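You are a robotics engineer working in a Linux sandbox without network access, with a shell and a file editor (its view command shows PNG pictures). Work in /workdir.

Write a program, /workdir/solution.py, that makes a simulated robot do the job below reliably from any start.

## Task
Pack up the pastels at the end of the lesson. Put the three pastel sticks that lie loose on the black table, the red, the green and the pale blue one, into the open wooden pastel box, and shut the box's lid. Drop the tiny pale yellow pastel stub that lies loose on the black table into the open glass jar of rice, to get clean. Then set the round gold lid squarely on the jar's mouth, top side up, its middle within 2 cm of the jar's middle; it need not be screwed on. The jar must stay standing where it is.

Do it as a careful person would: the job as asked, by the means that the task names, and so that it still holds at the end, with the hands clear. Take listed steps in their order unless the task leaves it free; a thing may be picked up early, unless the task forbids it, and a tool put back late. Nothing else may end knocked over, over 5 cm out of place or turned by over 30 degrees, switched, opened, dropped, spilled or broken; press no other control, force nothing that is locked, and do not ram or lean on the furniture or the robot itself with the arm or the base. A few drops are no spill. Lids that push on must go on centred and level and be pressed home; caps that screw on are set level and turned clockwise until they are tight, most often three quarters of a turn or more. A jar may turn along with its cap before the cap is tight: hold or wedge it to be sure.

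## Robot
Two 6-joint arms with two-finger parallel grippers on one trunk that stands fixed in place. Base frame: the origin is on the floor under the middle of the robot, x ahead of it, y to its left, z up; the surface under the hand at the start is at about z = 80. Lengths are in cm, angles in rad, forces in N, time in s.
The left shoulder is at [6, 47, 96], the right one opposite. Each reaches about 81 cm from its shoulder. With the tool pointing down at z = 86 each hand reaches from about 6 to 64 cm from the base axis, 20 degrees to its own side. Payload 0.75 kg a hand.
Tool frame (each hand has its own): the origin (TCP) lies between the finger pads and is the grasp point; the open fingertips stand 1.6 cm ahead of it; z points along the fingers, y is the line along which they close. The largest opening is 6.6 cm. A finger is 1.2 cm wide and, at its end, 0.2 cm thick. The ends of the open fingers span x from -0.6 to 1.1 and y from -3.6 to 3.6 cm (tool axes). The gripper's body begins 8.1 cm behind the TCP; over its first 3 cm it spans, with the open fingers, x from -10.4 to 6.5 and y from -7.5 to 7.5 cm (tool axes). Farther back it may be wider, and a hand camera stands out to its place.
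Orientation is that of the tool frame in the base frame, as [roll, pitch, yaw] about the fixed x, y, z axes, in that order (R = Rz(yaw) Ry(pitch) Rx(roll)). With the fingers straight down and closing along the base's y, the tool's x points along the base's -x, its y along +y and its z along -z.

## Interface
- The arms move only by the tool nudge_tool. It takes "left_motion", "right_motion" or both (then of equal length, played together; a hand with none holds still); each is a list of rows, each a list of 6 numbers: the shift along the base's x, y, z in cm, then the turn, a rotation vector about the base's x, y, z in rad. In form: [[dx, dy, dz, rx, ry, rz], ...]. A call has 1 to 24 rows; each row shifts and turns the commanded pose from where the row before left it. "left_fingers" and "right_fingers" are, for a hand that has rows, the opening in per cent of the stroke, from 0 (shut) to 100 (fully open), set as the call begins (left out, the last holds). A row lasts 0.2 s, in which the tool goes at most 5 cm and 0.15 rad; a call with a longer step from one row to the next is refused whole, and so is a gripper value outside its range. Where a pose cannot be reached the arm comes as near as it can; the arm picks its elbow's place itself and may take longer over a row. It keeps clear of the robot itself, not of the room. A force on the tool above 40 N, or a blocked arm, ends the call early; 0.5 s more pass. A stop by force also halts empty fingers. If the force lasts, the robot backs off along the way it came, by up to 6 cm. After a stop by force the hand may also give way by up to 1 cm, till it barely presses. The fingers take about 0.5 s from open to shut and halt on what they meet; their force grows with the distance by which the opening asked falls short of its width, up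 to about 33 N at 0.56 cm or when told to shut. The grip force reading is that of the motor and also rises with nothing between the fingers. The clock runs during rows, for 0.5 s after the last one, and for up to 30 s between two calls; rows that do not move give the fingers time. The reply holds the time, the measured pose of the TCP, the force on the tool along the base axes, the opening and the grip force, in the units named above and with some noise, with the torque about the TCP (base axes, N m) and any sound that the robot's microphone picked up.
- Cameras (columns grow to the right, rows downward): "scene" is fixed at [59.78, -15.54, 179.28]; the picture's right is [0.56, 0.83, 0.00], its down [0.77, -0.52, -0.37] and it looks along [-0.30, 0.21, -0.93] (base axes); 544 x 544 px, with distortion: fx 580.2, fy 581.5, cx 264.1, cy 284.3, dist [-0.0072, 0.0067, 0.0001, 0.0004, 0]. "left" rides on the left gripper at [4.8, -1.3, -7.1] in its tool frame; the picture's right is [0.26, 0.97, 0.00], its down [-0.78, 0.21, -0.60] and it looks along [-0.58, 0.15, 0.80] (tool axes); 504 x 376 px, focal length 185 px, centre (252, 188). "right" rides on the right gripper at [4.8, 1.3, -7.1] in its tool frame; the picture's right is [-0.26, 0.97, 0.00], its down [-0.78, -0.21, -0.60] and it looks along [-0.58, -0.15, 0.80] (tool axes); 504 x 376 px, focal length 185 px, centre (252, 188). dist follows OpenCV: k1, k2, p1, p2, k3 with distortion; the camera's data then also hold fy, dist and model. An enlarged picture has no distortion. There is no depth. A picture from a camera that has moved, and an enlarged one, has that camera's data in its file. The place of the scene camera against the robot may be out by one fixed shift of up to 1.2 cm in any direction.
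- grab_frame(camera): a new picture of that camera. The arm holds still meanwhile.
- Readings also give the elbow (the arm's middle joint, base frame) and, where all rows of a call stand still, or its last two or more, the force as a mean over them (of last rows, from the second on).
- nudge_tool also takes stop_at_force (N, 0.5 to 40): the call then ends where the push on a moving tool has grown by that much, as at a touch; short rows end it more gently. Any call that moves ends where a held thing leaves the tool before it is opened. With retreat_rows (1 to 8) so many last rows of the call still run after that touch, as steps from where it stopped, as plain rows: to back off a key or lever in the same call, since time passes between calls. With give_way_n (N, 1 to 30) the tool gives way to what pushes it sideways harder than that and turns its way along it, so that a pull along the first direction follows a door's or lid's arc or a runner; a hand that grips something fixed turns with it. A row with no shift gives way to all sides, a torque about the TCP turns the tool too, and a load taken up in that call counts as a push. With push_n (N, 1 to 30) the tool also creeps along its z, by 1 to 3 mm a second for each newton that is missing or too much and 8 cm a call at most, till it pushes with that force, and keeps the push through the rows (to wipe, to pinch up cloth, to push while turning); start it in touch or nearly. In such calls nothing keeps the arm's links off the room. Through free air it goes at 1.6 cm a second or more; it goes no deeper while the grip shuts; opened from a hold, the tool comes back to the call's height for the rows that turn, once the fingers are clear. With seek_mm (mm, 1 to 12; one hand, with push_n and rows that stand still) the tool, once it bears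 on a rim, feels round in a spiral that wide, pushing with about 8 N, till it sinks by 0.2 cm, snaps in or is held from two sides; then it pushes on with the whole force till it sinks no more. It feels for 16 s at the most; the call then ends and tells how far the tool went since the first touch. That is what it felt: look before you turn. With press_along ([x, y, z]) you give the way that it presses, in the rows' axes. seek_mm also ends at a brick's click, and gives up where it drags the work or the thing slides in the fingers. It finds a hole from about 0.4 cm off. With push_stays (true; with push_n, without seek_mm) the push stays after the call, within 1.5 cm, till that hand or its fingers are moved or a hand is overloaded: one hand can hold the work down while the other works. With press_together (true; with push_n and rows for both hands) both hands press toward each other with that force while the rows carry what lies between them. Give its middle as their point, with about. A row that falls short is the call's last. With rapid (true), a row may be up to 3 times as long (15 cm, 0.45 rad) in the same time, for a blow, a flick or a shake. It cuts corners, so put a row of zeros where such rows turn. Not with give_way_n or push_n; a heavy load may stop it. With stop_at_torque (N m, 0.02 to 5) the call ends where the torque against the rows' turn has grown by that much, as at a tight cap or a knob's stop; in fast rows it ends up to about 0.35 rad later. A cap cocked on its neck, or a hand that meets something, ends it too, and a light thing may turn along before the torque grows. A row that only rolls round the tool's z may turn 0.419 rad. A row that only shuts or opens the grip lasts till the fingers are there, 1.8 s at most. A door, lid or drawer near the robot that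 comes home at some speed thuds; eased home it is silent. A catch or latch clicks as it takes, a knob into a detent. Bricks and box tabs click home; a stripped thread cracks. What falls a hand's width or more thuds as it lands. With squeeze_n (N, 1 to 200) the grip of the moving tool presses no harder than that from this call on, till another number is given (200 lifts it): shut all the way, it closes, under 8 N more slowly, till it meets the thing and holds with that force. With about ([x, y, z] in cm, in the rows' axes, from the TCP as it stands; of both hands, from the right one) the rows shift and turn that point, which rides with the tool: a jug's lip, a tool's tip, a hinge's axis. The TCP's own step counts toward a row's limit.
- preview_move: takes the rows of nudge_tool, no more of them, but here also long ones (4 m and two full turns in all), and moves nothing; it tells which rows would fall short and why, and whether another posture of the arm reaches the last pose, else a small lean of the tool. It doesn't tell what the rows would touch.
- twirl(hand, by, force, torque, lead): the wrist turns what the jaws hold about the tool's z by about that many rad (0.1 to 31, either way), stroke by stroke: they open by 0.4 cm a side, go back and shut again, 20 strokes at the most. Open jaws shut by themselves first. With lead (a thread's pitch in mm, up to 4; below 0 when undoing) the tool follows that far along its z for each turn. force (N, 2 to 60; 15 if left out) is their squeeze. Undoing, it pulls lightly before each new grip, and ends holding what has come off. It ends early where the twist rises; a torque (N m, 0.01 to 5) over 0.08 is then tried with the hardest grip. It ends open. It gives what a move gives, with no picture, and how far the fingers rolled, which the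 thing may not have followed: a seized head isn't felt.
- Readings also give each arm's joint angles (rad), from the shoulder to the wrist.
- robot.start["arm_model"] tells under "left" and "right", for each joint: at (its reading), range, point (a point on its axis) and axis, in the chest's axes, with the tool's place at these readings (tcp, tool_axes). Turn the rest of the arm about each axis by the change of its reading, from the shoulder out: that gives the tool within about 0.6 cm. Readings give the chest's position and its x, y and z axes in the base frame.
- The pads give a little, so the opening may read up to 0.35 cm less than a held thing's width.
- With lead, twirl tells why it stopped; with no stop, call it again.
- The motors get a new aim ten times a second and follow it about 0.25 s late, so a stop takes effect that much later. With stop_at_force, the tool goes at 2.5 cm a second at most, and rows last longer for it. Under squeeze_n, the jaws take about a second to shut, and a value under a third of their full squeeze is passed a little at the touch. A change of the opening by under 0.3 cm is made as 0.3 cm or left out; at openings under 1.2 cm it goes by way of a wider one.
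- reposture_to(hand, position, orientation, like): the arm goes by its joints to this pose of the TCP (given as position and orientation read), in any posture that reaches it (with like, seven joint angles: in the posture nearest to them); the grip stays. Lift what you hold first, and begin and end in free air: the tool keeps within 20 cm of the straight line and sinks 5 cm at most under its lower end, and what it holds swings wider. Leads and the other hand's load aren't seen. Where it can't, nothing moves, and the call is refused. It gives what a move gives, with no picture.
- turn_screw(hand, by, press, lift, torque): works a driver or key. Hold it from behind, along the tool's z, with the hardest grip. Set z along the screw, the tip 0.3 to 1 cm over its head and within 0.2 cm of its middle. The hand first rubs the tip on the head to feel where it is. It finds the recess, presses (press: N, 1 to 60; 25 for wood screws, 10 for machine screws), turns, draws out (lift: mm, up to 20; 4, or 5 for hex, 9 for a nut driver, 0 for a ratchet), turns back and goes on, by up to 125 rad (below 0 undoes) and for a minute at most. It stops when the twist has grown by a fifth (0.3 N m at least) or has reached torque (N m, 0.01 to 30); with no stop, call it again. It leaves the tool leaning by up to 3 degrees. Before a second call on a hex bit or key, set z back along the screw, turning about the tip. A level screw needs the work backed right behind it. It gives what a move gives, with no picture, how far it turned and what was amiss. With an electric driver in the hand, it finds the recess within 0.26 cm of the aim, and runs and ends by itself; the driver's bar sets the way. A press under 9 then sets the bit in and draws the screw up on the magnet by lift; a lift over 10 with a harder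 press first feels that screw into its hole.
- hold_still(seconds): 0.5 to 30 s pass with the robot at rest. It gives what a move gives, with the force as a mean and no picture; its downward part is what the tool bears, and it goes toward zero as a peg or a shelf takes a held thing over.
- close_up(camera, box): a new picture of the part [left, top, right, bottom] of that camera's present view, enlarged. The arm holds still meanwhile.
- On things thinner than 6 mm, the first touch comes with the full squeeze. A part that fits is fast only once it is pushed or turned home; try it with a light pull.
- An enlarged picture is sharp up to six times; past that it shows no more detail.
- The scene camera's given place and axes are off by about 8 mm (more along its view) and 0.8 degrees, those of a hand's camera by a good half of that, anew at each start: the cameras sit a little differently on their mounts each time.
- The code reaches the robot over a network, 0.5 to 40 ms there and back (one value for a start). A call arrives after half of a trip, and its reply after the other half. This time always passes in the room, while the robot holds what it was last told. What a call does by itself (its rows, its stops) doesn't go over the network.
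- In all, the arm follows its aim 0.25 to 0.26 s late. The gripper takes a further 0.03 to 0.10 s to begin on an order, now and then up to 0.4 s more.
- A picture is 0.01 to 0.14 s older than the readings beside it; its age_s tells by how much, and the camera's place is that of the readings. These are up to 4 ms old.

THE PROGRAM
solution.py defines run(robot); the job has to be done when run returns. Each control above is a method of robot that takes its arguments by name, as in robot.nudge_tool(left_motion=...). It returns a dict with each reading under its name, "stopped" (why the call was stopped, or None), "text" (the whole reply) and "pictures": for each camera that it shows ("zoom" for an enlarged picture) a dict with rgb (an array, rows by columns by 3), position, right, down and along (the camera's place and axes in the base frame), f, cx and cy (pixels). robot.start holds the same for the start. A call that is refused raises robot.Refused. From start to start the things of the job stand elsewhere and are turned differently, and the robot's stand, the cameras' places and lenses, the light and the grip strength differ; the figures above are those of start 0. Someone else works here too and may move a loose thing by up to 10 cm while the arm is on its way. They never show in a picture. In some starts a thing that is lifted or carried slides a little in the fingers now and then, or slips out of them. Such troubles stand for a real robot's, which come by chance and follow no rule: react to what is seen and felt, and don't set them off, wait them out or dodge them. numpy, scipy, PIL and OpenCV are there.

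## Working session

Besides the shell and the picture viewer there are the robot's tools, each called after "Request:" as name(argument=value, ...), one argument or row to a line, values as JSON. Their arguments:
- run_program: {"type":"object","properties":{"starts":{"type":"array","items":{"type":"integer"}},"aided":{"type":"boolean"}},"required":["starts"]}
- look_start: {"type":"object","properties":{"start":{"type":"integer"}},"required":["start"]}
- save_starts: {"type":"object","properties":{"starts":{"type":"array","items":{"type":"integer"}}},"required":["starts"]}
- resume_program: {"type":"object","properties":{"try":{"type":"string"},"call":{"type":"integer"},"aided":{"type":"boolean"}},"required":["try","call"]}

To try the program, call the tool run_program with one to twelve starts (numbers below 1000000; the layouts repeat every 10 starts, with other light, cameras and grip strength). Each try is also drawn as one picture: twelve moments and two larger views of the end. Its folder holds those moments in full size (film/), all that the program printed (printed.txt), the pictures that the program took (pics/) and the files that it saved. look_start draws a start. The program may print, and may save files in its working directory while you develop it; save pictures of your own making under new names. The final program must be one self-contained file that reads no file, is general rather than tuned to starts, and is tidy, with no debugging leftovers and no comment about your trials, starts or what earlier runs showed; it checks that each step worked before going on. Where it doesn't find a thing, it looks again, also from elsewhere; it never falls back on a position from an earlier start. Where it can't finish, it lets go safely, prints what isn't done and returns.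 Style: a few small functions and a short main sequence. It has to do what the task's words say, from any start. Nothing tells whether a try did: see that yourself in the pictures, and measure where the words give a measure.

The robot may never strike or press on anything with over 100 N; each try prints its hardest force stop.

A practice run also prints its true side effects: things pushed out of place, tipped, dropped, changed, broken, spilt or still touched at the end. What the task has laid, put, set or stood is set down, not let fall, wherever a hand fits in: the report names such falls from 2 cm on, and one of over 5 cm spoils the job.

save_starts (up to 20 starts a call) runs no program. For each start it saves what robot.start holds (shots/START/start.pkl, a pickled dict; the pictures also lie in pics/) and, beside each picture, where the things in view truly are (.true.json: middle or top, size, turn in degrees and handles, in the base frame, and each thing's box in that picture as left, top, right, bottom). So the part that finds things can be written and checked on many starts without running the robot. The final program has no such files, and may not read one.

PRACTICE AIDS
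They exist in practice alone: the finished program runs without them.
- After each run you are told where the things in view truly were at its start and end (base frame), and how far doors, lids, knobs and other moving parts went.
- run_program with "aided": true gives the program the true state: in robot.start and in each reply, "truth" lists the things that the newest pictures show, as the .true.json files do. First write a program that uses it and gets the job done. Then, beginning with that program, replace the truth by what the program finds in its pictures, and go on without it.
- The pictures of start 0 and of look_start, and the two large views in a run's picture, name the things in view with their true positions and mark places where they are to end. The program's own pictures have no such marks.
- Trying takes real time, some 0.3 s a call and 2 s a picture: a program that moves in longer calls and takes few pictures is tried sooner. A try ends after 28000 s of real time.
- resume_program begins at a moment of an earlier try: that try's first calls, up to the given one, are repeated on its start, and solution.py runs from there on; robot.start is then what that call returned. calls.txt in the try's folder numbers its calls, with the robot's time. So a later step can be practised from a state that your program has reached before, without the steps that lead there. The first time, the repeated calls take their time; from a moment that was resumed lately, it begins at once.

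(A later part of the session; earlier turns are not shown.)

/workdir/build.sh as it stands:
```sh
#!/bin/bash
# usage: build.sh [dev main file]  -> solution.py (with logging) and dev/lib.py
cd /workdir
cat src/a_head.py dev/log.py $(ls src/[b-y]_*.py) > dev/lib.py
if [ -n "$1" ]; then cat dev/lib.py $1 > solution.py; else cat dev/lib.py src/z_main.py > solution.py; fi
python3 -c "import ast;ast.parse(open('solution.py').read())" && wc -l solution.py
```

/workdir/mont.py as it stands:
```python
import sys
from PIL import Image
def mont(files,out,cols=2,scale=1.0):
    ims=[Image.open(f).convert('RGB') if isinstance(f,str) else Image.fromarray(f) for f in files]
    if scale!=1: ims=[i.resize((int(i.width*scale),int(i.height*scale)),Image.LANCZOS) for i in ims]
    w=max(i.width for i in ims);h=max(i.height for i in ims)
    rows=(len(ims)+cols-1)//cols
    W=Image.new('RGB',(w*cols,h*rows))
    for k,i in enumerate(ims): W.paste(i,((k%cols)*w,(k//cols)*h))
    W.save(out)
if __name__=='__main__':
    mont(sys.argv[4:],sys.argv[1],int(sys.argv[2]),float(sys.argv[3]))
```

```bash
cd /workdir && cat src/e_arm.py src/f_scene.py
```

```text
# ---------------------------------------------------------------- the arms

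SIDES = {"left": 1, "right": -1}
TIP = np.array([0.35, 0.0, 1.57])
FULL_OPENING = 6.6
JOINTS = [0, 1, 3, 4, 5, 6]
FRICTION = np.array([2.0, 5.2, 3.3, 2.0, 2.0, 2.0]) / 1000
FRICTION_BY_LEVER = np.array([0, 0.28, 0.2, 0, 0, 0]) / 1000
SAG_BY_LEVER = np.array([0, 0.49, 0, 0, 0, 0]) / 1000
FOLD = np.array([0, -0.25, 0.5, 0, -0.25, 0])
ERROR_SPREAD = np.array([2.0, 2.0, 0.5, 0.015, 0.01, 0.02, 0.02, 0.03, 0.03, 0.03])

Pose = namedtuple("Pose", "tip axes")


def facing(yaw, pitch=0.0):
    """Tool axes with the hand camera behind the fingers, which lean forward by pitch."""
    return turn("z", yaw) @ turn("y", -pitch) @ np.diag([-1.0, 1.0, -1.0])


def raised(pose, height):
    return Pose(pose.tip + height * UP, pose.axes)


def finger_edges(opening):
    """The straight edges of both fingers, from the point between their tips, in tool axes."""
    back, across = np.linspace(0.15, 3.8, 10), np.linspace(-0.4, 0.4, 10)
    inner = opening / 2 + 0.03 + 0.095 * back
    one = np.array([np.c_[0.5 + 0.2 * back, inner, -back],
                    np.c_[-0.5 - 0.345 * back, inner, -back],
                    np.c_[0.5 + 0.2 * back, inner + 0.145 + 0.34 * back, -back],
                    np.c_[across, 0 * across + opening / 2 + 0.03, 0 * across]])
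    return np.concatenate([one, one * [1, -1, 1]])


def solid(*spans, step=2.2):
    """Points that fill a block, given by its span along each axis."""
    return lattice(*[np.linspace(a, b, int((b - a) / step) + 2) for a, b in spans]).reshape(-1, 3)


def finger_points(opening):
    """Points on the outside of both fingers, from the point between their tips, in tool axes."""
    across, side, back = solid((0, 1), (-1, 1), (0, 5), step=0.5).T
    return np.c_[0.5 + 0.2 * back - across * (1 + 0.545 * back), side * (opening / 2 + 0.17 + 0.435 * back), -back]


def hand_points(opening):
    """Points on the hand above its fingertips, from the point between the tips, in tool axes."""
    side = opening / 2 + 2.3
    blocks = [((-3.3, 2.4), (-side, side), (-8.7, -5.0)), ((-2.6, 2.0), (-7.5, 7.5), (-11.4, -8.7)),
              ((-4.2, 3.0), (-3.5, 3.5), (-25.0, -9.7)), ((-11.6, -4.2), (-2.6, 2.6), (-15.0, -10.8)),
              ((2.0, 6.2), (-2.5, 2.5), (-10.7, -8.6))]
    return np.concatenate([solid(*spans) for spans in blocks])


class Arm:
    """One arm, moved by the true pose of the point between its fingertips."""

    def __init__(self, robot, side):
        self.robot, self.side, self.reply = robot, side, robot.start
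        self.model = robot.start["arm_model"][side]
        self.chest = np.array(robot.start["chest position"])
        self.limits = np.array(self.model["range"])[JOINTS]
        self.drag = np.zeros(6)
        self.error_turn, self.error_shift = np.eye(3), np.zeros(3)
        camera, read = View(robot.start["pictures"][side]), self.pose()
        self.mount = camera.moved((camera.place - read.tip) @ read.axes, read.axes.T @ camera.axes)
        self.looks, self.load, self.finger_views = [], [], []
        self.rest = Pose(np.array([24.0, 42.0 * SIDES[side], 109.0]), facing(0))

    def reading(self, name):
        return self.reply[f"{self.side}_{name}"]

    def opening(self):
        return self.reading("grip_width")

    def pose(self):
        axes = Rotation.from_euler("xyz", self.reading("orientation")).as_matrix()
        return self.true_pose(self.reading("position") + axes @ TIP, axes)

    def true_pose(self, tip, axes):
        return Pose(tip + self.error_shift, self.error_turn @ axes)

    def forward(self, joints):
        """Tool point and axes as the readings would give them, and their rates by the joints."""
        axes, origin, lines = np.eye(3), self.chest, []
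        for angle, i in zip(joints, JOINTS):
            axis, point = np.array(self.model["axis"][i]), np.array(self.model["point"][i])
            lines.append((axes @ axis, origin + axes @ point))
            bend = cv2.Rodrigues(axis * (angle - self.model["at"][i]))[0]
            origin, axes = origin + axes @ (point - bend @ point), axes @ bend
        point, (ways, pivots) = origin + axes @ self.model["tcp"], np.swapaxes(lines, 0, 1)
        return point, axes @ np.transpose(self.model["tool_axes"]), np.c_[np.cross(ways, point - pivots), ways].T

    def pose_at(self, joints):
        point, axes, _ = self.forward(joints)
        return self.true_pose(point + axes @ TIP, axes)

    def solve(self, pose, joints=None):
        """Joint angles for a pose, near the given ones or else with the elbow up; None if out of reach."""
        axes = self.error_turn.T @ pose.axes
        point, fresh = pose.tip - self.error_shift - axes @ TIP, joints is None
        if fresh:
            waist = np.arctan2(*(point - self.chest - self.model["point"][0])[1::-1]) * self.model["axis"][0][2]
            heading = np.arctan2(-axes[1, 0], -axes[0, 0]) * self.model["axis"][0][2]
            joints = np.array([waist, 0.3, 1.5, 0, 1.2, waist - heading])
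        for _ in range(30):
            at, at_axes, rates = self.forward(joints)
            miss = np.r_[point - at, cv2.Rodrigues(axes @ at_axes.T)[0].ravel()]
            if abs(miss).max() < 1e-4:
                if fresh:
                    joints[5] = (joints[5] + np.pi) % (2 * np.pi) - np.pi
                return joints if self.margins(joints).min() > 0.03 and min(joints[[2, 4]]) > 0.08 else None
            step = np.linalg.lstsq(rates, miss, rcond=None)[0]
            joints = joints + step * min(1, 0.4 / abs(step).max())
        return None

    def margins(self, joints):
        return np.minimum(joints - self.limits[:, 0], self.limits[:, 1] - joints)

    def strain(self, pose):
        """How awkward a pose is: zero with all joints far from their limits and from straight."""
        joints = self.solve(pose)
        if joints is None:
            return np.inf
        short = np.r_[(1.1 - joints[2]) / 0.18, (0.6 - joints[4]) / 0.14, (0.35 - self.margins(joints)) / 0.08]
        return (np.maximum(short, 0) ** 2).sum() + 0.1 * joints[5] ** 2

    def joints(self):
        read = np.array(self.reading("joint angles"))[JOINTS]
        exact = self.solve(self.pose(), read)
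        return read if exact is None else exact

    def send(self, rows, **options):
        self.reply = self.robot.nudge_tool(**{f"{self.side}_motion": rows}, **options)
        if 'ound' in self.reply['text'] or self.reply['stopped']: log('   TEXT', self.reply['time'], self.reply['stopped'], self.pose().tip, [l for l in self.reply['text'].splitlines() if 'ound' in l])
        note(self, rows, options)
        return self.reply["stopped"]

    def slack(self, joints):
        """How far each joint sags from its aim under the arm's weight, and how far friction holds it back."""
        _, axes, rates = self.forward(joints)
        lever = rates[2] + np.cross(rates[3:].T, -12 * axes[:, 2])[:, 2]
        return SAG_BY_LEVER * lever, FRICTION + FRICTION_BY_LEVER * abs(lever)

    def follow(self, path):
        """Go through these joint angles, leading each joint by its sag and its friction."""
        last, aims = self.joints(), []
        for joints in [last] + path:
            sag, friction = self.slack(joints)
            self.drag = np.where(abs(joints - last) > 0.0012, np.sign(joints - last), self.drag)
            aims.append(joints + sag + self.drag * friction)
            last = joints
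        poses, rows = [self.forward(aim)[:2] for aim in aims], []
        for (p, a), (q, b) in zip(poses, poses[1:]):
            row = np.r_[q - p, rotation_between(a, b)]
            parts = int(max(np.linalg.norm(row[:3]) / 4.9, np.linalg.norm(row[3:]) / 0.145)) + 1
            rows += [(row / parts).tolist()] * parts
        for first in range(0, len(rows), 24):
            stopped = self.send(rows[first:first + 24])
            if stopped:
                self.drag = np.zeros(6)
                raise Trouble(f"the {self.side} arm was stopped: {stopped}")
        self.drag = np.clip((aims[-1] - sag - self.joints()) / friction, -1, 1)

    def line(self, start, joints, goal, step):
        """Joint angles along the straight line between two poses; None if out of reach."""
        spin, path = rotation_between(start.axes, goal.axes), []
        count = int(max(np.linalg.norm(goal.tip - start.tip) / step, np.linalg.norm(spin) / 0.1)) + 1
        for f in np.arange(1, count + 1) / count:
            axes = Rotation.from_rotvec(f * spin).as_matrix() @ start.axes
            joints = self.solve(Pose(start.tip + f * (goal.tip - start.tip), axes), joints)
            if joints is None:
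                return None
            path.append(joints)
        return path

    def move(self, goal, step=1.5, within=None, tries=6):
        """Go straight to a pose; with within, correct until the tips are that near. Returns the miss."""
        for _ in range(tries):
            path = self.line(self.pose(), self.joints(), goal, step)
            if path is None:
                raise Trouble(f"the {self.side} arm cannot reach {goal.tip.round(1)}")
            self.follow(path)
            miss = self.pose().tip - goal.tip
            log('   move', goal.tip, 'err', miss, np.degrees(rotation_between(goal.axes, self.pose().axes)), self.reading('wrist_force'))
            if within is None or np.linalg.norm(miss * [1, 1, 0.5]) < within:
                break
        return miss

    def lower(self, goal):
        """Go down to a pose in short steps, but only till something bears the hand; the height that is left."""
        pressed = 0
        for _ in range(12):
            left = self.pose().tip[2] - goal.tip[2]
            if left < 0.1 or pressed > 0.55:
                break
            stride = min(left, 0.5)
            short = self.move(raised(goal, left - stride))[2]
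            pressed = pressed + short if short > 0.4 * stride else 0
        log('   lower left', left, 'pressed', pressed)
        return left

    def route(self, goal, height, fold):
        """Joint angles that go up to a height, across with the elbow folded by so much, and down to the goal."""
        start, joints, end = self.pose(), self.joints(), self.solve(goal)
        if end is None:
            return None
        up = self.line(start, joints, raised(start, max(0, height - start.tip[2])), 2.5)
        down = self.line(goal, end, raised(goal, max(0, height - goal.tip[2])), 2.5)
        if up is None or down is None:
            return None
        count = int(np.max(abs(down[-1] - up[-1]) / [0.05, 0.06, 0.07, 0.12, 0.12, 0.14]) + 10 * fold) + 1
        across = [up[-1] + f * (down[-1] - up[-1]) + fold * FOLD * np.sin(np.pi * f) for f in np.arange(1, count) / count]
        return up + across + down[::-1] + [end] if all(self.margins(q).min() > 0.03 for q in across) else None

    def travel(self, goal, obstacles):
        """Go to a pose in free air by the lowest route that keeps clear of the obstacles."""
        body = np.concatenate([hand_points(self.opening()), finger_points(self.opening())] + self.load)
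        best = (0.3, None)
        for height, fold in itertools.product(TABLE + np.arange(4.5, 30, 1.5), (0, 1)):
            path = self.route(goal, height, fold)
            if path is not None:
                gaps = [clearance(self.pose_at(joints), body, obstacles) for joints in path]
                gap = min(gaps) - min(0, gaps[0] - 2, gaps[-1] - 2)
                best = max(best, (gap, path), key=lambda option: option[0])
                if gap > 1.8:
                    break
        if best[1] is None:
            raise Trouble(f"the {self.side} arm has no clear way to {goal.tip.round(1)}")
        log('  travel', self.side, 't', self.reply['time'], goal.tip, 'height', height, 'fold', fold, 'gap', best[0], 'rows', len(best[1]))
        self.follow(best[1])
        log('   arrived', self.pose().tip - goal.tip)
        self.expect()
        self.move(goal)

    def grip(self, opening, force=12):
        options = {f"{self.side}_fingers": min(100, 100 * opening / FULL_OPENING), "squeeze_n": force}
        self.send([[0] * 6] * (6 if opening == 0 else 2), **options)
        log('   grip', self.side, opening, '->', self.opening(), self.reading('finger_force'))

    def view(self, box=None):
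        """A picture, enlarged to box if given, with the fingers and their load masked out."""
        view, pose = View(take_picture(self.robot, self.side, box), self.mount.place, self.mount.axes), self.pose()
        half = self.opening() / 2
        parts = [np.array([(x, s * (half + y), z) for z, xs, ys in ((0.1, (-0.7, 0.7), (-0.15, 0.35)),
                                                                   (-6, (-3.3, 2.2), (0.3, 3.0)))
                           for x in xs for y in ys]) for s in (-1, 1)]
        for part in parts + self.load:
            cv2.fillConvexPoly(view.clear, cv2.convexHull(np.int32(view.pixels(part))), 0)
        return view.moved(pose.tip + pose.axes @ view.place, pose.axes @ view.axes)

    def close_up(self, centre, half):
        """An enlarged view of what lies within half of centre."""
        pose = self.pose()
        return self.view(zoom_box(self.mount, (centre - pose.tip) @ pose.axes, half))

    def finger_view(self):
        return View(take_picture(self.robot, self.side, [132, 100, 372, 279]), self.mount.place, self.mount.axes)

    def calibrate(self):
        """Find how the camera sits on the hand from views of the fully open fingers."""
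        edges, views = finger_edges(self.opening()), self.finger_views + [self.finger_view()]
        offset, support = fit_edges(views, lambda tries: edges + tries[:, None, None], [0, 0, 0], [1.7] * 3, 31)
        log('calibrate', self.side, offset, support)
        if support < 0.2:
            raise Trouble(f"the {self.side} camera does not show its fingers")
        self.mount.place = self.mount.place - offset

    def error_rates(self):
        """How the hand's error here follows from the map's shift and turn and the joints' offsets."""
        point, axes, rates = self.forward(self.joints())
        rates[:3] += np.cross(rates[3:].T, axes @ TIP).T
        return np.c_[np.eye(6, 3), np.r_[np.cross(UP, point), UP], rates]

    def expect(self):
        """Set the hand's error to what the earlier looks suggest for this posture."""
        rows, errors = [np.diag(1 / ERROR_SPREAD)], [0 * ERROR_SPREAD]
        for joints, rates, error, height in self.looks:
            noise = np.repeat([0.08, 0.004], 3) * (1 + np.linalg.norm(joints - self.joints())) * (height / 12) ** 1.5
            rows.append(rates / noise[:, None])
            errors.append(error / noise)
        error = self.error_rates() @ np.linalg.lstsq(np.vstack(rows), np.concatenate(errors), rcond=None)[0]
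        self.error_shift, self.error_turn = error[:3], Rotation.from_rotvec(error[3:]).as_matrix()

    def look(self, chart):
        """Take a picture and learn from it where the hand truly is; returns the placed view."""
        self.expect()
        prior = self.view()
        dump('look', prior, side=self.side, box=chart.box.__dict__)
        self.dbg = (self.error_shift, self.error_turn)
        view = chart.place(prior, not self.looks)
        if view is None:
            raise Trouble(f"the {self.side} camera's picture does not match the table")
        pose, axes = self.pose(), view.axes @ self.mount.axes.T
        self.error_turn = axes @ pose.axes.T @ self.error_turn
        self.error_shift = self.error_shift + view.place - axes @ self.mount.place - pose.tip
        error = np.r_[self.error_shift, rotation_between(np.eye(3), self.error_turn)]
        self.looks.append((self.joints(), self.error_rates(), error, view.place[2] - TABLE))
        log('  look', self.side, self.pose().tip, 'shift', self.error_shift, 'turn', np.degrees(error[3:]), 'new', self.error_shift - self.dbg[0], np.degrees(rotation_between(self.dbg[1], self.error_turn)), 'area', round(view.dbg))
        return view


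def take_picture(robot, camera, box=None):
    reply = robot.grab_frame(camera=camera) if box is None else robot.close_up(camera=camera, box=box)
    _truth[0] = (reply.get('truth'), reply.get('time'))  # dbg
    return reply["pictures"][camera if box is None else "zoom"]


def zoom_box(view, centre, half):
    """The part of a view that shows what lies within half of centre."""
    size = np.array(view.rgb.shape[1::-1])
    half = size / size.min() * min(size.min() / 2, half * view.focal[0] / ((centre - view.place) @ view.axes[:, 2]))
    middle = np.clip(view.pixels(centre), half, size - half)
    return np.int32(np.r_[middle - half, middle + half].round()).tolist()


def clearance(pose, points, obstacles):
    """The least distance from these points of the hand to any obstacle."""
    world = pose.tip + points @ pose.axes.T
    return min(distance(world).min() for distance in obstacles)


def beyond(excess):
    """Signed distance to a solid, from how far a point lies outside it along each of its axes."""
    return np.linalg.norm(np.maximum(excess, 0), axis=-1) + np.minimum(excess.max(-1), 0)


def block(centre, axes, half):
    return lambda points: beyond(abs((points - centre) @ axes) - half)


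def post(centre, radius, height):
    return lambda points: beyond(np.c_[np.linalg.norm(points[:, :2] - centre[:2], axis=1) - radius,
                                       points[:, 2] - TABLE - height])


# ---------------------------------------------------------------- the scene

class Scene:
    """The fixed camera, its height put right by the box's known size, and the map that it gives."""

    def __init__(self, robot):
        self.robot, self.whole = robot, View(take_picture(robot, "scene"))
        rough = rough_box(self.whole)
        self.box, scale, _ = fit_box(self.zoom(rough.origin, 17), rough)
        place = at_height(self.whole.place, TABLE + (self.whole.place[2] - TABLE) / scale)
        self.whole = self.whole.moved(place, self.whole.axes)
        if not self.find_open_box():
            raise Trouble("the open pastel box is not to be seen")
        self.survey()

    def zoom(self, centre, half):
        """An enlarged view of what lies within half of centre."""
        return View(take_picture(self.robot, "scene", zoom_box(self.whole, centre, half)), self.whole.place)

    def find_open_box(self):
        """Measure the box and see which of its slots are empty; False if it does not show open."""
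        rough = rough_box(View(take_picture(self.robot, "scene"), self.whole.place))
        view = self.zoom(rough.origin, 17)
        box, scale, support = fit_box(view, rough)
        log('box', box.origin, box.yaw, 'cam', view.place, scale, support)
        if support > 0.5:
            box.empty = [slot for slot in SLOTS if slot_looks(view, box, slot)[0]]
            self.box, self.box_view = box, view
            dump('box', view, box=box.__dict__)
        return support > 0.5

    def survey(self):
        self.views = [self.zoom(self.box.to_world([x, y, 0]), 17) for x in (-12, 9) for y in (-36, -12, 12, 36)]
        for v in self.views: dump('tile', v, box=self.box.__dict__)
        self.chart = Map(self.box, self.views)
```

```bash
cd /workdir && cat src/g_find.py src/h_job.py
```

```text
# ---------------------------------------------------------------- finding things

Find = namedtuple("Find", "doubt centre yaw")
Pastel = namedtuple("Pastel", "length tint")

PASTELS = {"red stick": Pastel(5.35, (0.95, -0.28)), "green stick": Pastel(5.3, (-0.4, -0.67)),
           "blue stick": Pastel(3.8, (-0.15, 0.03)), "stub": Pastel(2.05, (0.04, -0.16))}
STICKS = ("red stick", "green stick", "blue stick")
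SLOTS = list(itertools.product((-1, 1), range(-3, 4)))


def disc(radius, cell=CELL):
    return cv2.getStructuringElement(cv2.MORPH_ELLIPSE, (2 * int(radius / cell) + 1,) * 2)


def tint_of(colours):
    """How much redder and bluer than green these colours are on the whole."""
    level = np.log(colours.reshape(-1, 3).mean(0) + 10)
    return level[[0, 2]] - level[1]


def open_table(box, ground):
    x, y, _ = np.moveaxis(box.to_local(ground), -1, 0)
    return (x > -19) & ((abs(x) > BOX_HALF[0]) | (abs(y) > BOX_HALF[1]))


def surest(finds, limit):
    return min((find for find in finds if find.doubt < limit), key=lambda find: find.doubt, default=None)


def pastel_finds(view, box, pastel):
    """Small bright things on the dark table, rated by how unlike this pastel they look."""
    ground = view.ground(TABLE + PASTEL_RADIUS)
    rgb, seen = view.sample(ground)
    level = blur(np.log(rgb.max(2) + 10), 1)
    contrast = cv2.morphologyEx(level, cv2.MORPH_TOPHAT, disc(1.3))
    hidden, table = cv2.dilate(np.uint8(~seen), disc(0.15)) > 0, open_table(box, ground)
    for rank, threshold in enumerate((0.4, 0.6, 0.85)):
        mask = cv2.morphologyEx(np.uint8(table & (contrast > threshold)), cv2.MORPH_OPEN, disc(0.35))
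        count, labels, stats, _ = cv2.connectedComponentsWithStats(mask)
        for i in range(1, count):
            spot = labels == i
            if 1.5 < stats[i, cv2.CC_STAT_AREA] * CELL ** 2 < 13 and not hidden[spot].any():
                around = cv2.dilate(np.uint8(spot), disc(0.9)) > cv2.dilate(np.uint8(spot), disc(0.3))
                lift = np.median(level[spot]) - level[around & table & seen]
                centre, spread = ground[spot].mean(0), np.cov(ground[spot][:, :2].T)
                slant = (centre - view.place)[:2] / (view.place - centre)[2]
                ways = np.linalg.eigh(spread - 0.13 * np.outer(slant, slant))[1]
                variances, slant = np.diag(ways.T @ spread @ ways), abs(slant @ ways)
                size = [1.45 * np.hypot(1, slant[0]), pastel.length + 1.1 * (np.hypot(1, 1.3 * slant[1]) - 1)]
                misfit = np.r_[(np.sqrt(12 * variances) - size) / ([0.2, 0.25] + 0.15 * slant),
                               (tint_of(rgb[spot]) - pastel.tint) / (0.1 + 0.12 * np.abs(pastel.tint).max()),
                               min(0, np.median(lift) - 0.7) / 0.15, np.mean(lift < 0.3) / 0.06, rank * 0.7]
                view.misfits = getattr(view, 'misfits', []) + [(misfit, slant, np.sqrt(12 * variances) - size, tint_of(rgb[spot]))]  # dbg
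                yield Find((misfit ** 2).sum(), centre, np.degrees(np.arctan2(*ways[::-1, 1])))


def circles(centres, z, radii):
    """Level circles, counter-clockwise, for each centre and each radius."""
    angles = np.linspace(0, 2 * np.pi, 48)
    unit = np.c_[np.cos(angles), np.sin(angles), 0 * angles]
    return np.insert(centres, 2, z, axis=1)[:, None, None] + np.multiply.outer(radii, unit)


def fit_circles(view, centre, z, radii, signed, span=0.9):
    best, support = fit_edges([view], lambda tries: circles(tries, z, radii), centre[:2], [span] * 2, 31, signed, 1.3)
    return Find(1 - support, at_height(best, z), 0.0)


def fit_rim(view, start, ways, steps):
    """The middle and tilt of the lid's top, searched from start along these ways; and the fit's quality."""
    rim = circles(np.zeros((1, 2)), 0, [LID_RADIUS - 0.05])[0, 0]

    def outline(tries):
        places = start + tries @ ways
        return (rim @ Rotation.from_rotvec(-places[:, 3:]).as_matrix() + places[:, None, :3])[:, None]

    best, support = fit_edges([view], outline, np.zeros(len(ways)), np.ones(len(ways)), steps, coarse=3)
    return start + best @ ways, support


def round_spots(view, box, z, grainy):
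    """The middles of bright discs of a lid's size that are grainy, or else smooth."""
    cell = 0.12
    ground = view.ground(z, cell)
    rgb, seen = view.sample(ground)
    level, usable = np.log(rgb[..., :2].mean(2) + 10), seen & open_table(box, ground)
    grain = cv2.medianBlur(blur(abs(level - blur(level, 1.5)), 1), 5)
    marked = usable & (blur(level, 2) > np.percentile(level[seen], 25) + 0.5) & ((grain > 0.025) == grainy)
    inner, outer = np.float32(disc(2.5, cell)), np.float32(disc(5.0, cell))
    cv2.circle(outer, (len(outer) // 2,) * 2, int(3.5 / cell), 0, -1)
    score = np.subtract(*(cv2.filter2D(np.float32(marked), -1, kernel / kernel.sum()) for kernel in (inner, outer)))
    score = blur(score, 3)
    peaks = (score > 0.5) & (score == cv2.dilate(score, disc(3, cell)))
    view.dbg = score[peaks]
    return ground[peaks]


def find_thing(name, views, box):
    """Where the thing stands on the table, or None."""
    if name == "lid":
        return surest((fit_circles(view, spot, TABLE + LID_HEIGHT, [LID_RADIUS - 0.03], True)
                       for view in views for spot in round_spots(view, box, TABLE + LID_HEIGHT, False)), 0.35)
    if name == "jar":
        return surest((fit_circles(view, spot, TABLE + RING_HEIGHT, RING_RADII, False)
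                       for view in views for spot in round_spots(view, box, TABLE + RICE_HEIGHT, True)), 0.56)
    return surest((find for view in views for find in pastel_finds(view, box, PASTELS[name])), 11)


def stub_in_rice(view, jar):
    """Whether a smooth bright thing lies on the grains in the jar."""
    ground = patch(at_height(jar, TABLE + RICE_HEIGHT + PASTEL_RADIUS), 4, 0.05)
    rgb, seen = view.sample(ground)
    level = np.log(rgb.mean(2) + 10)
    grain = blur(abs(level - blur(level, 2.5)), 4)
    rice = seen & (np.linalg.norm((ground - jar)[..., :2], axis=-1) < 2.9)
    bright = rice & (blur(level, 4) > np.median(level[rice]) - 0.1)
    view.dbg = grain[bright].min() / np.median(grain[rice])
    return grain[bright].min() < 0.3 * np.median(grain[rice])


def slot_looks(view, box, slot):
    """Whether a slot shows its dusty floor rather than a smooth stick, and its tint."""
    strip = lattice(np.arange(-1.0, 1.0, 0.06), np.arange(-0.3, 0.3, 0.06), [PASTEL_RADIUS])[:, :, 0]
    rgb = view.sample(box.slot_floor(slot) + strip @ box.axes.T)[0]
    level = np.log(rgb.mean(2) + 10)
    grain = np.median(abs(level - cv2.blur(level, (1, 9))).mean(1))
    view.dbg = grain
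    return grain > 0.025, tint_of(rgb)


# ---------------------------------------------------------------- taking things

Grasp = namedtuple("Grasp", "arm pitch heading opening end_heading")
Handling = namedtuple("Handling", "half depth force openings pitches")

UPRIGHT_FIRST = (0, 15, -15, 25, -25, 35)
HANDLING = {name: Handling((pastel.length / 2, 0.73, 0.68), 0.15, 12, (3.2, 2.7, 2.3), (25, 35, 15, -15, 0, -25))
            for name, pastel in PASTELS.items()}
HANDLING["stub"] = HANDLING["stub"]._replace(pitches=UPRIGHT_FIRST)
HANDLING["lid"] = Handling((3.05, 3.05, 0.75), 0.4, 20, (FULL_OPENING,), UPRIGHT_FIRST)


def holding_pose(name, foot, heading, pitch):
    """The pose in which the fingers hold a thing that rests on the point foot."""
    return Pose(foot + (HANDLING[name].depth + 0.5 * abs(np.sin(np.radians(pitch)))) * UP, facing(heading, pitch))


def hovering(pose, height):
    """Above a pose, and so far back that the camera has the place between the fingers in view."""
    return Pose(pose.tip + height * (UP + min(0, pose.axes[2, 0]) * np.cross(pose.axes[:, 1], UP)), pose.axes)


def foot_of(name, find):
    return find.centre - (LID_HEIGHT if name == "lid" else PASTEL_RADIUS) * UP


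def outline_of(name, find):
    """Points on the outside of a thing."""
    half = np.array(HANDLING[name].half)
    points = solid(*np.c_[-half, half], step=0.7)
    if name == "lid":
        points = np.concatenate([circles(np.zeros((1, 2)), z, [LID_RADIUS])[0, 0] for z in (-half[2], half[2])])
    return points @ turn("z", find.yaw).T + foot_of(name, find) + half[2] * UP


def crowding(pose, points, obstacles, wanted):
    """A cost for having less room than is wanted."""
    room = clearance(pose, points, obstacles) / wanted
    return 12 * max(0, 1 - room) if room > 0.1 else np.inf


class Table:
    """The arms, the scene, and where each loose thing was last seen."""

    def __init__(self, robot):
        self.arms = {side: Arm(robot, side) for side in SIDES}
        for arm in self.arms.values():
            arm.finger_views.append(arm.finger_view())
            arm.move(arm.rest, step=4)
            arm.finger_views.append(arm.finger_view())
        self.scene, self.busy, self.grasp, self.things = Scene(robot), None, None, {}
        self.take_stock()
        self.slots = {name: min(self.box.empty, default=None, key=lambda slot: np.linalg.norm(
            slot_looks(self.scene.box_view, self.box, slot)[1] - PASTELS[name].tint)) for name in STICKS}
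        log('slots', self.slots)

    def take_stock(self):
        self.box, self.chart = self.scene.box, self.scene.chart
        jar = self.things.get("jar")
        self.things = {name: find_thing(name, self.scene.views, self.box) for name in [*HANDLING, "jar"]}
        self.things["jar"] = self.things["jar"] or jar
        for k, v in self.things.items(): log('found', k, v and self.box.to_local(v.centre), v and v.yaw, v and v.doubt)

    def recover(self):
        """Back off, see whether the hand still holds its thing, and look the table over afresh."""
        arm = self.busy
        if arm:
            arm.send([[0, 0, 1.5, 0, 0, 0]] * 3 + [[0] * 6] * 3)
            if arm.opening() < 1.0:
                arm.load, self.grasp = [], None
        self.park()
        if not self.scene.find_open_box():
            self.box.opening = 0
        self.scene.survey()
        self.take_stock()

    def lid_on_jar(self):
        return self.things["lid"] is not None and self.things["lid"].centre[2] > TABLE + JAR_HEIGHT

    def obstacles(self, without=None):
        box = self.box
        solids = [block(box.origin, box.axes, [*BOX_HALF, BOX_HEIGHT]),
                  block(box.cover_point(box.opening, COVER_LENGTH / 2 + 0.3, 0, COVER_THICKNESS / 2),
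                        box.axes @ turn("y", box.opening), [COVER_LENGTH / 2 + 0.3, BOX_HALF[1], COVER_THICKNESS / 2])]
        for name, find in self.things.items():
            if find is None or name == without or (name == "jar" and without == "lid" and self.lid_on_jar()):
                continue
            if name in PASTELS:
                solids.append(block(find.centre, turn("z", find.yaw), HANDLING[name].half))
            else:
                solids.append(post(find.centre, JAR_RADIUS if name == "jar" else LID_RADIUS,
                                   JAR_HEIGHT if name == "jar" else find.centre[2] - TABLE))
        return solids

    def park(self):
        if self.busy:
            self.busy.travel(self.busy.rest, self.obstacles())
        self.busy = None

    def use(self, arm):
        """Get the other arm out of the way; on first use, find out where this one truly is."""
        if arm is not self.busy:
            self.park()
        self.busy = arm
        if not arm.looks:
            arm.travel(Pose(self.box.to_world([-7, 27 * SIDES[arm.side], 19]), facing(0)), self.obstacles())
            arm.calibrate()
            arm.look(self.chart)
        return arm

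    def look_for(self, name):
        """Where the busy hand's camera sees the thing now, or None."""
        arm, expected = self.busy, self.things[name]
        whole = arm.look(self.chart)
        if foot_of(name, expected)[2] > TABLE + 0.1:
            return expected
        near = arm.close_up(expected.centre, 7)
        dump(name, near, box=self.box.__dict__, name=name, expected=tuple(expected))
        dump('whole', whole, box=self.box.__dict__, name=name, expected=tuple(expected))
        find = find_thing(name, [near], self.box) or find_thing(name, [whole], self.box)
        log('  seen', name, *((find.centre - expected.centre, find.yaw, find.doubt) if find else ['NONE']))
        return find

    def effort(self, arm, pose, without=None):
        """A cost for holding the hand in this pose and above it."""
        poses = [pose, hovering(pose, 5)]
        strain = max(map(arm.strain, poses))
        if strain > 30:
            return np.inf
        return strain + max(crowding(pose, hand_points(3), self.obstacles(without), 1.8) for pose in poses)

    def plan(self, name, foot, end_headings):
        """The easiest way to take a thing such that the same hand can bring it to the point foot."""
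        find, handling, others = self.things[name], HANDLING[name], self.obstacles(name)
        headings = find.yaw + np.arange(0, 360, {"lid": 15, "stub": 90}.get(name, 180))
        best = (np.inf, None)
        for arm, (rank, pitch) in itertools.product(self.arms.values(), enumerate(handling.pitches)):
            end_cost, end_heading = min((self.effort(arm, holding_pose(name, foot, h, pitch), name), h)
                                        for h in end_headings)
            for heading in headings if end_cost + rank < best[0] else []:
                pose = holding_pose(name, foot_of(name, find), heading, pitch)
                endwise = name == "stub" and abs(np.sin(np.radians(heading - find.yaw))) > 0.5
                effort = end_cost + rank + 2 * endwise + self.effort(arm, pose, name)
                for opening in handling.openings if effort < best[0] else []:
                    cost = effort + 2 * (max(handling.openings) - opening)
                    cost += crowding(pose, finger_points(opening + 0.6 * endwise), others, 0.6)
                    if cost < best[0]:
                        best = (cost, Grasp(arm, pitch, heading, opening + 0.6 * endwise, end_heading))
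        if best[1] is None:
            raise Trouble(f"no hand can get at the {name}")
        log('plan', name, best[1].arm.side, *best[1][1:], 'cost', best[0])
        return best[1]

    def approach(self, name, grasp):
        """Close in on the thing, looking at each stop; the pose to take it in, or None if it has moved."""
        arm, before, heading = self.use(grasp.arm), self.things[name], grasp.heading
        arm.grip(grasp.opening)
        arm.travel(hovering(holding_pose(name, foot_of(name, before), heading, grasp.pitch), 6), self.obstacles())
        for first in (True, False):
            self.things[name] = find = self.look_for(name) or (None if first else before)
            if find is None:
                raise Trouble(f"the {name} is not where it was seen")
            twist = (find.yaw - before.yaw + 90) % 180 - 90
            if np.linalg.norm(find.centre - before.centre) > 1 or abs(twist) > 30:
                return None
            before, heading = find, heading + twist
            pose = holding_pose(name, foot_of(name, find), heading, grasp.pitch)
            arm.move(hovering(pose, 3.0), within=0.3) if first else arm.move(raised(pose, 1.6), within=0.13)
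        return pose

    def pick(self, name, foot, end_headings):
        """Take a thing off the table, unless it is in hand already; returns the grasp that holds it."""
        if self.grasp:
            self.use(self.grasp.arm)
            return self.grasp
        if self.things[name] is None:
            raise Trouble(f"the {name} is not to be seen")
        for _ in range(4):
            grasp = self.plan(name, foot, end_headings)
            pose = self.approach(name, grasp)
            if pose:
                break
        else:
            raise Trouble(f"the {name} does not keep its place")
        arm, outline = grasp.arm, outline_of(name, self.things[name])
        if arm.lower(pose) > 0.45:
            raise Trouble(f"the fingers do not get down beside the {name}")
        arm.grip(0, HANDLING[name].force)
        if not 2 * HANDLING[name].half[1] - 0.5 < arm.opening() < grasp.opening - 0.25:
            raise Trouble(f"the fingers missed the {name}")
        arm.load, self.things[name] = [(outline - arm.pose().tip) @ arm.pose().axes], None
        self.grasp = grasp
        dump('gripped', arm.close_up(arm.pose().tip, 5), pose=tuple(arm.pose()), name=name, box=self.box.__dict__)
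        arm.move(raised(pose, 3.5))
        return grasp

    def release(self, extra):
        """Open the fingers by so much and go up."""
        arm, self.grasp = self.busy, None
        arm.load = []
        arm.grip(arm.opening() + extra)
        arm.move(raised(arm.pose(), 5))
```

```bash
cd /workdir && cat src/i_steps.py src/z_main.py dev/log.py dev/m4.py dev/data.py
```

```text
# ---------------------------------------------------------------- the steps

HEADINGS = np.arange(0, 360, 30)


def pack_stick(table, name):
    box, slot = table.box, table.slots[name]
    grasp = table.pick(name, box.slot_floor(slot), [box.yaw, box.yaw + 180])
    arm, pose = grasp.arm, holding_pose(name, box.slot_floor(slot), grasp.end_heading, grasp.pitch)
    arm.travel(raised(pose, 3.4), table.obstacles())
    arm.look(table.chart)
    arm.move(raised(pose, 1.9), within=0.15)
    arm.look(table.chart)
    dump('held', arm.close_up(arm.pose().tip, 5), pose=tuple(arm.pose()), name=name, box=box.__dict__)
    arm.move(raised(pose, 1.3), within=0.13)
    arm.lower(pose)
    table.release(0.55)
    arm.look(table.chart)
    view = arm.close_up(box.slot_floor(slot), 6)
    dump('slot', view, box=box.__dict__, slot=slot, name=name)
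    log('LOOKS', slot_looks(view, box, slot), 1000 * view.dbg)
    if slot_looks(view, box, slot)[0]:
        raise Trouble(f"the {name} does not show in its slot")
    if slot in box.empty:
        box.empty.remove(slot)


def straddling(box, opening, side, gap):
    """The pose in which the fingers reach round the cover's left edge, which rests on the lower one."""
    tilt = np.interp(opening, [10, 70], [35, 0])
    axes = box.axes @ turn("y", opening) @ turn("z", 10) @ turn("x", tilt) @ [[-1, 0, 0], [0, 0, -1], [0, -1, 0]]
    return Pose(box.cover_point(opening, 14.5, side, 0) - gap / 2 * axes[:, 1], axes)


def lower_cover(table):
    box, arm, wide, narrow = table.box, table.use(table.arms["left"]), FULL_OPENING, 3.0
    start = box.opening - 10
    arm.grip(wide)
    arm.travel(straddling(box, start, 18, wide), table.obstacles())
    arm.look(table.chart)
    arm.move(straddling(box, start, 17, wide), within=0.3)
    arm.move(straddling(box, start, 11.1, wide), step=1.0)
    for gap, openings in ((narrow, (85, 70, 55)), (wide, (45, 30, 15))):
        arm.grip(gap)
        for box.opening in openings:
            arm.move(straddling(box, box.opening, 11.1, gap), step=1.0)
    arm.look(table.chart)
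    arm.move(straddling(box, 8, 11.8, wide), step=0.5, within=0.25)
    arm.move(straddling(box, 3, 12.1, wide), step=0.4)
    arm.move(straddling(box, 1.5, 15.5, wide), step=0.4)
    box.opening = 0
    arm.move(raised(straddling(box, 1.5, 17, wide), 5))


def shut_box(table):
    if table.box.opening > 60:
        lower_cover(table)
    box, arm = table.box, table.use(table.arms["left"])
    top = Pose(box.cover_point(0, 15, 5, COVER_THICKNESS), facing(box.yaw - 45))
    arm.grip(0)
    arm.travel(raised(top, 4), table.obstacles())
    arm.look(table.chart)
    arm.move(raised(top, 1), within=0.2)
    ajar = arm.lower(raised(top, -1.5)) - 1.5
    log('AJAR', ajar)
    arm.move(raised(top, 5))
    if ajar > 0.35:
        raise Trouble("the box's lid stands ajar")


def mouth(table, height=0.0):
    return at_height(table.things["jar"].centre, TABLE + JAR_HEIGHT + height)


def sighting(table, name, heading, pitch, height):
    """The pose, so high over the jar's mouth, from which the camera sees its neck past what the fingers hold."""
    back = (3.0 - 0.05 * pitch) * turn("z", heading)[:, 0]
    return holding_pose(name, mouth(table, height) + back, heading, pitch)


def sight_jar(table, name, arm, heading, pitch):
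    """Bring the hand's camera over the jar and measure the jar's neck."""
    arm.travel(sighting(table, name, heading, pitch, 3.0), table.obstacles())
    for span in (1.5, 0.9):
        arm.look(table.chart)
        view = arm.close_up(table.things["jar"].centre, 6)
        find = fit_circles(view, table.things["jar"].centre, TABLE + RING_HEIGHT, RING_RADII, False, span)
        dump('jar', view, box=table.box.__dict__, expected=tuple(table.things["jar"]), name=name, pose=tuple(arm.pose()))
        log('  seen jar', find.centre - table.things["jar"].centre, find.doubt)
        if find.doubt > 0.62:
            raise Trouble("the jar is not where it was seen")
        table.things["jar"] = find
        if span > 1:
            arm.move(sighting(table, name, heading, pitch, 2.0), within=0.25)


def view_jar(table):
    """A view down on the jar, from the empty hand that gets there most easily."""
    now = table.busy.pose().axes if table.busy else facing(0)
    arm, heading, pitch = min(itertools.product(table.arms.values(), HEADINGS, (0, -15, 10)), key=lambda way: (
        table.effort(way[0], sighting(table, "stub", *way[1:], 3.5)) + 5 * (way[0] is not table.busy)
        + np.linalg.norm(rotation_between(now, facing(*way[1:]))) + (way[2] > 0)))
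    table.use(arm).travel(sighting(table, "stub", heading, pitch, 3.5), table.obstacles())
    arm.look(table.chart)
    log('  view_jar', arm.side, heading, pitch)
    return arm.close_up(table.things["jar"].centre, 7)


def drop_stub(table):
    if table.grasp or table.things["stub"]:
        arm, pitch, _, _, heading = table.pick("stub", mouth(table), HEADINGS)
        sight_jar(table, "stub", arm, heading, pitch)
        arm.move(holding_pose("stub", mouth(table, 1.0), heading, pitch), within=0.25)
        arm.lower(holding_pose("stub", mouth(table, -1.0), heading, pitch))
        table.release(0.7)
    view = view_jar(table)
    dump('rice', view, jar=table.things['jar'].centre)
    log('INRICE', stub_in_rice(view, table.things["jar"].centre), view.dbg)
    if not stub_in_rice(view, table.things["jar"].centre):
        raise Trouble("the stub does not show in the rice")


def seating(table, arm, pitch):
    """Measure how the lid lies in the fingers; the pose that brings it level to the height of the jar's mouth."""
    here, view = arm.pose(), arm.close_up(arm.pose().tip, 5)
    view.clear[:] = 1
    dump('held', view, pose=tuple(arm.pose()), name='lid', jar=table.things['jar'].centre, box=table.box.__dict__)
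    top = here.tip + LID_HEIGHT * UP - holding_pose("lid", np.zeros(3), 0, pitch).tip
    ways = np.array([np.r_[0.9 * np.cross(here.axes[:, 1], UP), 0, 0, 0], np.r_[0.9 * UP, 0, 0, 0],
                     np.r_[0, 0, 0, 0.3 * here.axes[:, 1]]])
    fit, support = fit_rim(view, np.r_[top, 0, 0, 0], ways, 23)
    log('INHAND', fit[:3] - top, np.degrees(fit[3:]), support)
    level = Rotation.from_rotvec(-fit[3:]).as_matrix()
    return Pose(mouth(table, LID_HEIGHT) + level @ (here.tip - fit[:3]), level @ here.axes)


def set_lid(table):
    arm, pitch, _, _, heading = table.pick("lid", mouth(table), HEADINGS)
    for tries_left in (2, 1, 0):
        sight_jar(table, "lid", arm, heading, pitch)
        pose = seating(table, arm, pitch)
        arm.move(raised(pose, 1.0), within=0.12)
        arm.move(raised(pose, 0.3), within=0.07)
        left = arm.lower(raised(pose, -LID_SEAT - 0.15))
        log('SEAT', left)
        if left < 0.35 or not tries_left:
            break
        arm.move(raised(pose, 2.5))
    table.release(1)


def cap_jar(table):
    for _ in range(3):
        if table.grasp or table.things["lid"]:
            set_lid(table)
        view, seated = view_jar(table), np.r_[mouth(table, LID_HEIGHT - LID_SEAT), 0, 0, 0]
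        dump('capped', view, jar=table.things['jar'].centre)
        fit, _ = fit_rim(view, seated + [0, 0, 0.3, 0, 0, 0], np.diag([1.8, 1.8, 0.8, 0, 0, 0])[:3], 29)
        fit, support = fit_rim(view, fit, np.diag([0.4, 0.4, 0.3, 0.2, 0.2, 0])[:5], 7)
        log('CAPPED', fit[:3] - seated[:3], np.degrees(fit[3:]), support)
        if support < 0.5:
            raise Trouble("the gold lid is not to be seen")
        if np.all(abs(fit - seated) < [0.7, 0.7, 0.4, 0.09, 0.09, 1]):
            return
        table.things["lid"] = Find(1 - support, fit[:3], 0.0)
    raise Trouble("the gold lid lies askew on the jar")


def attempt(robot, table, step, *names):
    """Do a step, looking the table over after each mishap; whether it got done."""
    for count in range(4):
        try:
            if count:
                table.recover()
            step(table, *names)
            return True
        except (Trouble, robot.Refused) as trouble:
            print(trouble)
            log("TROUBLE", trouble)
    return False


def run(robot):
    table = Table(robot)
    if all([attempt(robot, table, pack_stick, name) for name in STICKS]):
        attempt(robot, table, shut_box)
    if attempt(robot, table, drop_stub):
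        attempt(robot, table, cap_jar)
    table.park()
import pickle
np.set_printoptions(precision=2, suppress=True, linewidth=170)
_lf=open('log.txt' if __name__!='lib' else '/dev/null','w')
def log(*a):
    print(*[round(float(x),2) if isinstance(x,(float,np.floating)) else x for x in a], file=_lf, flush=True)


_n=[0]; _truth=[None]
def dump(tag, view, **kw):
    if __name__=='lib': return
    d=dict(view.__dict__); d['rgb']=np.uint8(view.rgb); d['clear']=np.uint8(view.clear); _n[0]+=1; kw['truth']=_truth[0]
    pickle.dump((d,kw),open('v%03d_%s.pkl'%(_n[0],tag.replace(' ','')),'wb'))


_notes=[]
def note(arm, rows, options):
    r=arm.reply
    _notes.append((arm.side, np.array(rows), options, {k:v for k,v in r.items() if k!='pictures'}))
    pickle.dump(_notes,open('notes.pkl','wb'))




def run(robot):
    table = Table(robot)
    arm = table.use(table.arms['right'])
    lid = table.things['lid']
    arm.travel(Pose(at_height(lid.centre + [-6, -2, 0], 85), facing(200)), table.obstacles()); arm.look(table.chart)
    arm.travel(Pose(at_height(lid.centre + [0, 0, 0], 86), facing(270, -10)), table.obstacles()); arm.look(table.chart)
    for heading, pitch in ((270, -15), (300, 0), (330, 15), (330, 25), (180, -15), (90, 0)):
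        first = True
        for h, dx, dy in ((1.5, 0, 0), (5, 0, 0), (1.5, 3, 0), (1.5, 1.5, 2), (1.0, 0, 0)):
            pose = holding_pose('lid', mouth(table, h) + turn('z', heading) @ [dx, dy, 0], heading, pitch)
            if table.effort(arm, pose, 'jar') > 12:
                continue
            try:
                if first:
                    arm.travel(raised(pose, 2), table.obstacles()); arm.look(table.chart); first = False
                arm.move(pose)
            except Trouble as t:
                print(t); continue
            dump('ring', arm.close_up(table.things['jar'].centre, 6), jar=table.things['jar'].centre, key=(heading, pitch, h, dx, dy), box=table.box.__dict__, pose=tuple(arm.pose()))
        arm.move(raised(arm.pose(), 3))
    table.park()
import sys,pickle,json,glob,time; sys.path[:0]=['dev','.']
from lib import *
from mont import mont
def obj(cls,d):
    o=cls.__new__(cls); o.__dict__.update(d)
    if cls is View and 'clear' not in d: o.clear=np.ones(o.rgb.shape[:2],np.float32)
    return o
def load(s):
    f=glob.glob('runs/00[78]_start%d/log.pkl'%s)[0]; d=pickle.load(open(f,'rb'))
    box=obj(Box,d['box']); views=[obj(View,v) for v in d['views']]
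    T={t['name']:t for t in json.load(open('shots/%d/pics/000_scene.true.json'%s))['things']}
    c0=np.array(T['wooden pastel box']['centre']); c0[2]=80
    for t in T.values(): t['w']=box.to_world(np.array(t['centre'])-c0)
    return box,views,T,d
def lv(f):
    d,kw=pickle.load(open(f,'rb')); d['rgb']=np.float32(d['rgb']); d['clear']=np.float32(d['clear'])
    if 'box' in kw: kw['box']=obj(Box,kw['box'])
    return obj(View,d),kw
```

```bash
cd /workdir && ./build.sh && ls runs/017_start33 runs/017_start39 | head -100; cat runs/017_start33/log.txt | grep -v "   move" | head -60; cat dev/mont.py; cat dev/t16.py
```

```text
1261 solution.py
runs/017_start33:
calls.txt
film
film.png
log.txt
notes.pkl
pics
printed.txt
solution.py
v001_box.pkl
v002_tile.pkl
v003_tile.pkl
v004_tile.pkl
v005_tile.pkl
v006_tile.pkl
v007_tile.pkl
v008_tile.pkl
v009_tile.pkl
v010_look.pkl
v011_look.pkl
v012_look.pkl
v013_look.pkl
v014_ring.pkl
v015_ring.pkl
v016_ring.pkl
v017_ring.pkl
v018_ring.pkl
v019_look.pkl
v020_ring.pkl
v021_ring.pkl
v022_ring.pkl
v023_ring.pkl
v024_ring.pkl
v025_look.pkl
v026_ring.pkl
v027_ring.pkl
v028_ring.pkl
v029_ring.pkl
v030_ring.pkl
v031_look.pkl
v032_ring.pkl
v033_ring.pkl
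v034_ring.pkl
v035_ring.pkl
v036_ring.pkl
v037_look.pkl
v038_ring.pkl
v039_ring.pkl
v040_ring.pkl
v041_ring.pkl
v042_ring.pkl
v043_look.pkl
v044_ring.pkl
v045_ring.pkl
v046_ring.pkl
v047_ring.pkl
v048_ring.pkl

runs/017_start39:
calls.txt
film
film.png
log.txt
notes.pkl
pics
printed.txt
solution.py
v001_box.pkl
v002_tile.pkl
v003_tile.pkl
v004_tile.pkl
v005_tile.pkl
v006_tile.pkl
v007_tile.pkl
v008_tile.pkl
v009_tile.pkl
v010_look.pkl
v011_look.pkl
v012_look.pkl
v013_look.pkl
v014_ring.pkl
v015_ring.pkl
v016_ring.pkl
v017_ring.pkl
v018_ring.pkl
v019_look.pkl
v020_ring.pkl
v021_ring.pkl
v022_ring.pkl
v023_ring.pkl
v024_ring.pkl
v025_look.pkl
v026_ring.pkl
v027_ring.pkl
v028_ring.pkl
v029_ring.pkl
v030_ring.pkl
v031_look.pkl
v032_ring.pkl
v033_ring.pkl
box [38.77 12.69 80.  ] -0.19 cam [ 51.4  -18.28 184.57] 1.0 0.82
found red stick [-3.69 17.84  0.68] 171.0 0.17
found green stick [-1.77 29.93  0.68] -157.43 1.12
found blue stick [-13.2    1.76   0.68] 52.18 0.71
found stub [-12.73 -40.09   0.68] 55.11 0.53
found lid [ -0.05 -32.95   1.5 ] 0.0 0.1
found jar [ -6.9  -19.17  11.35] 0.0 0.34
slots {'red stick': (-1, -1), 'green stick': (1, 0), 'blue stick': (1, 3)}
  travel right t 4.1 [ 31.68 -14.29  99.  ] height 84.5 fold 0 gap 6.25 rows 15
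   arrived [-0.18 -0.37 -0.13]
calibrate right [0.25 0.4  0.09] 0.59
  look right [ 30.94 -13.95  98.71] shift [-0.73  0.31 -0.23] turn [-2.69 -1.48 -0.65] new [-0.73  0.31 -0.23] [-2.69 -1.48 -0.65] area 408
  travel right t 21.4 [ 32.6  -22.26  85.  ] height 84.5 fold 0 gap 3.48 rows 29
   arrived [-0.18  0.11 -0.31]
  look right [ 32.06 -22.4   84.36] shift [-1.09  0.21 -0.25] turn [-1.91  0.07  0.28] new [-0.49  0.07 -0.11] [-1.43 -0.06  0.2 ] area 290
  travel right t 31.9 [ 38.6  -20.26  86.  ] height 84.5 fold 0 gap 3.18 rows 37
   arrived [-0.24  0.03  0.02]
  look right [ 38.5  -20.22  85.92] shift [-1.41  0.37 -0.44] turn [-2.3   0.28  0.63] new [-0.27  0.13 -0.07] [-0.86 -0.07  0.3 ] area 404
  travel right t 43.0 [31.8  -6.46 96.83] height 90.5 fold 0 gap 2.04 rows 10
   arrived [0.29 0.04 0.04]
  look right [32.02 -6.44 96.68] shift [-0.97  0.28 -0.59] turn [-2.56 -0.61 -0.17] new [-0.04 -0.1  -0.02] [-0.32 -0.11 -0.17] area 391
  travel right t 54.1 [31.8  -6.46 96.7 ] height 84.5 fold 0 gap 3.82 rows 6
   arrived [-0.02  0.06  0.15]
  look right [31.77 -6.62 96.73] shift [-0.73  0.23 -0.21] turn [-2.56 -1.16 -0.76] new [ 0.05 -0.1   0.15] [-0.31 -0.3  -0.35] area 272
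  travel right t 63.9 [31.8  -6.46 96.83] height 84.5 fold 0 gap 3.79 rows 5
   arrived [-0.12 -0.04 -0.07]
  look right [31.84 -6.39 97.04] shift [-0.57  0.34  0.05] turn [-2.16 -1.62 -0.96] new [ 0.08 -0.02  0.17] [-0.12 -0.3  -0.24] area 284
  travel right t 73.5 [31.8  -6.46 96.91] height 84.5 fold 0 gap 3.9 rows 4
   arrived [-0.22 -0.08 -0.06]
  look right [31.71 -6.42 96.92] shift [-0.51  0.43  0.25] turn [-1.69 -1.98 -0.94] new [ 0.06 -0.01  0.13] [ 0.13 -0.26 -0.06] area 193
  travel right t 82.2 [31.8  -6.46 96.83] height 84.5 fold 0 gap 3.0 rows 29
   arrived [-0.17  0.    0.11]
  look right [31.77 -6.47 97.01] shift [-0.63  0.32 -0.06] turn [-1.95 -1.58 -0.81] new [0.02 0.01 0.15] [-0.19 -0.7  -0.25] area 411
  travel right t 96.6 [31.8  -6.46 96.7 ] height 84.5 fold 0 gap 3.67 rows 13
   arrived [0.22 0.01 0.04]
  look right [31.89 -6.56 96.7 ] shift [-0.76  0.24 -0.25] turn [-2.71 -1.16 -0.78] new [-0.06 -0.03  0.01] [-0.56 -0.29 -0.19] area 399
  travel right t 108.3 [ 24. -42. 109.] height 84.5 fold 0 gap 4.41 rows 18
   arrived [-0.09  0.    0.33]
from data import *
ims=[]
for s in range(20,30):
    for f in sorted(glob.glob('runs/014_start%d/v*_capped.pkl'%s)):
        v,kw=lv(f)
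        unit=circles(np.zeros((1,2)),0,[3.0])[0]
        def outline(tries):
            rot=Rotation.from_rotvec(np.insert(tries[:,3:],2,0,axis=1)).as_matrix() if tries.shape[1]>3 else np.eye(3)[None]
            return np.einsum('nij,cpj->ncpi',rot,unit)+tries[:,None,None,:3]
        g=at_height(kw['jar'],93.45)
        b,sup=fit_edges([v],outline,g,[1.2,1.2,0.9],25,False,3)
        t0=time.time(); b2,sup2=fit_edges([v],outline,[*b,0,0],[0.3,0.3,0.3,.15,.15],7,False,2)
        print(s,b-g,round(sup,2),'|',b2[:3]-g,np.degrees(b2[3:]),round(sup2,2),round(time.time()-t0,1))
        im=np.ascontiguousarray(np.uint8(255*(v.rgb/255)**0.8))
        for p in v.pixels(outline(b[None])[0]).reshape(-1,2): cv2.circle(im,tuple(np.int32(p).tolist()),1,(255,0,0),-1)
        ims.append(im)
mont(ims[:9],'pics/m.png',3,0.8)cat: dev/mont.py: No such file or directory
```

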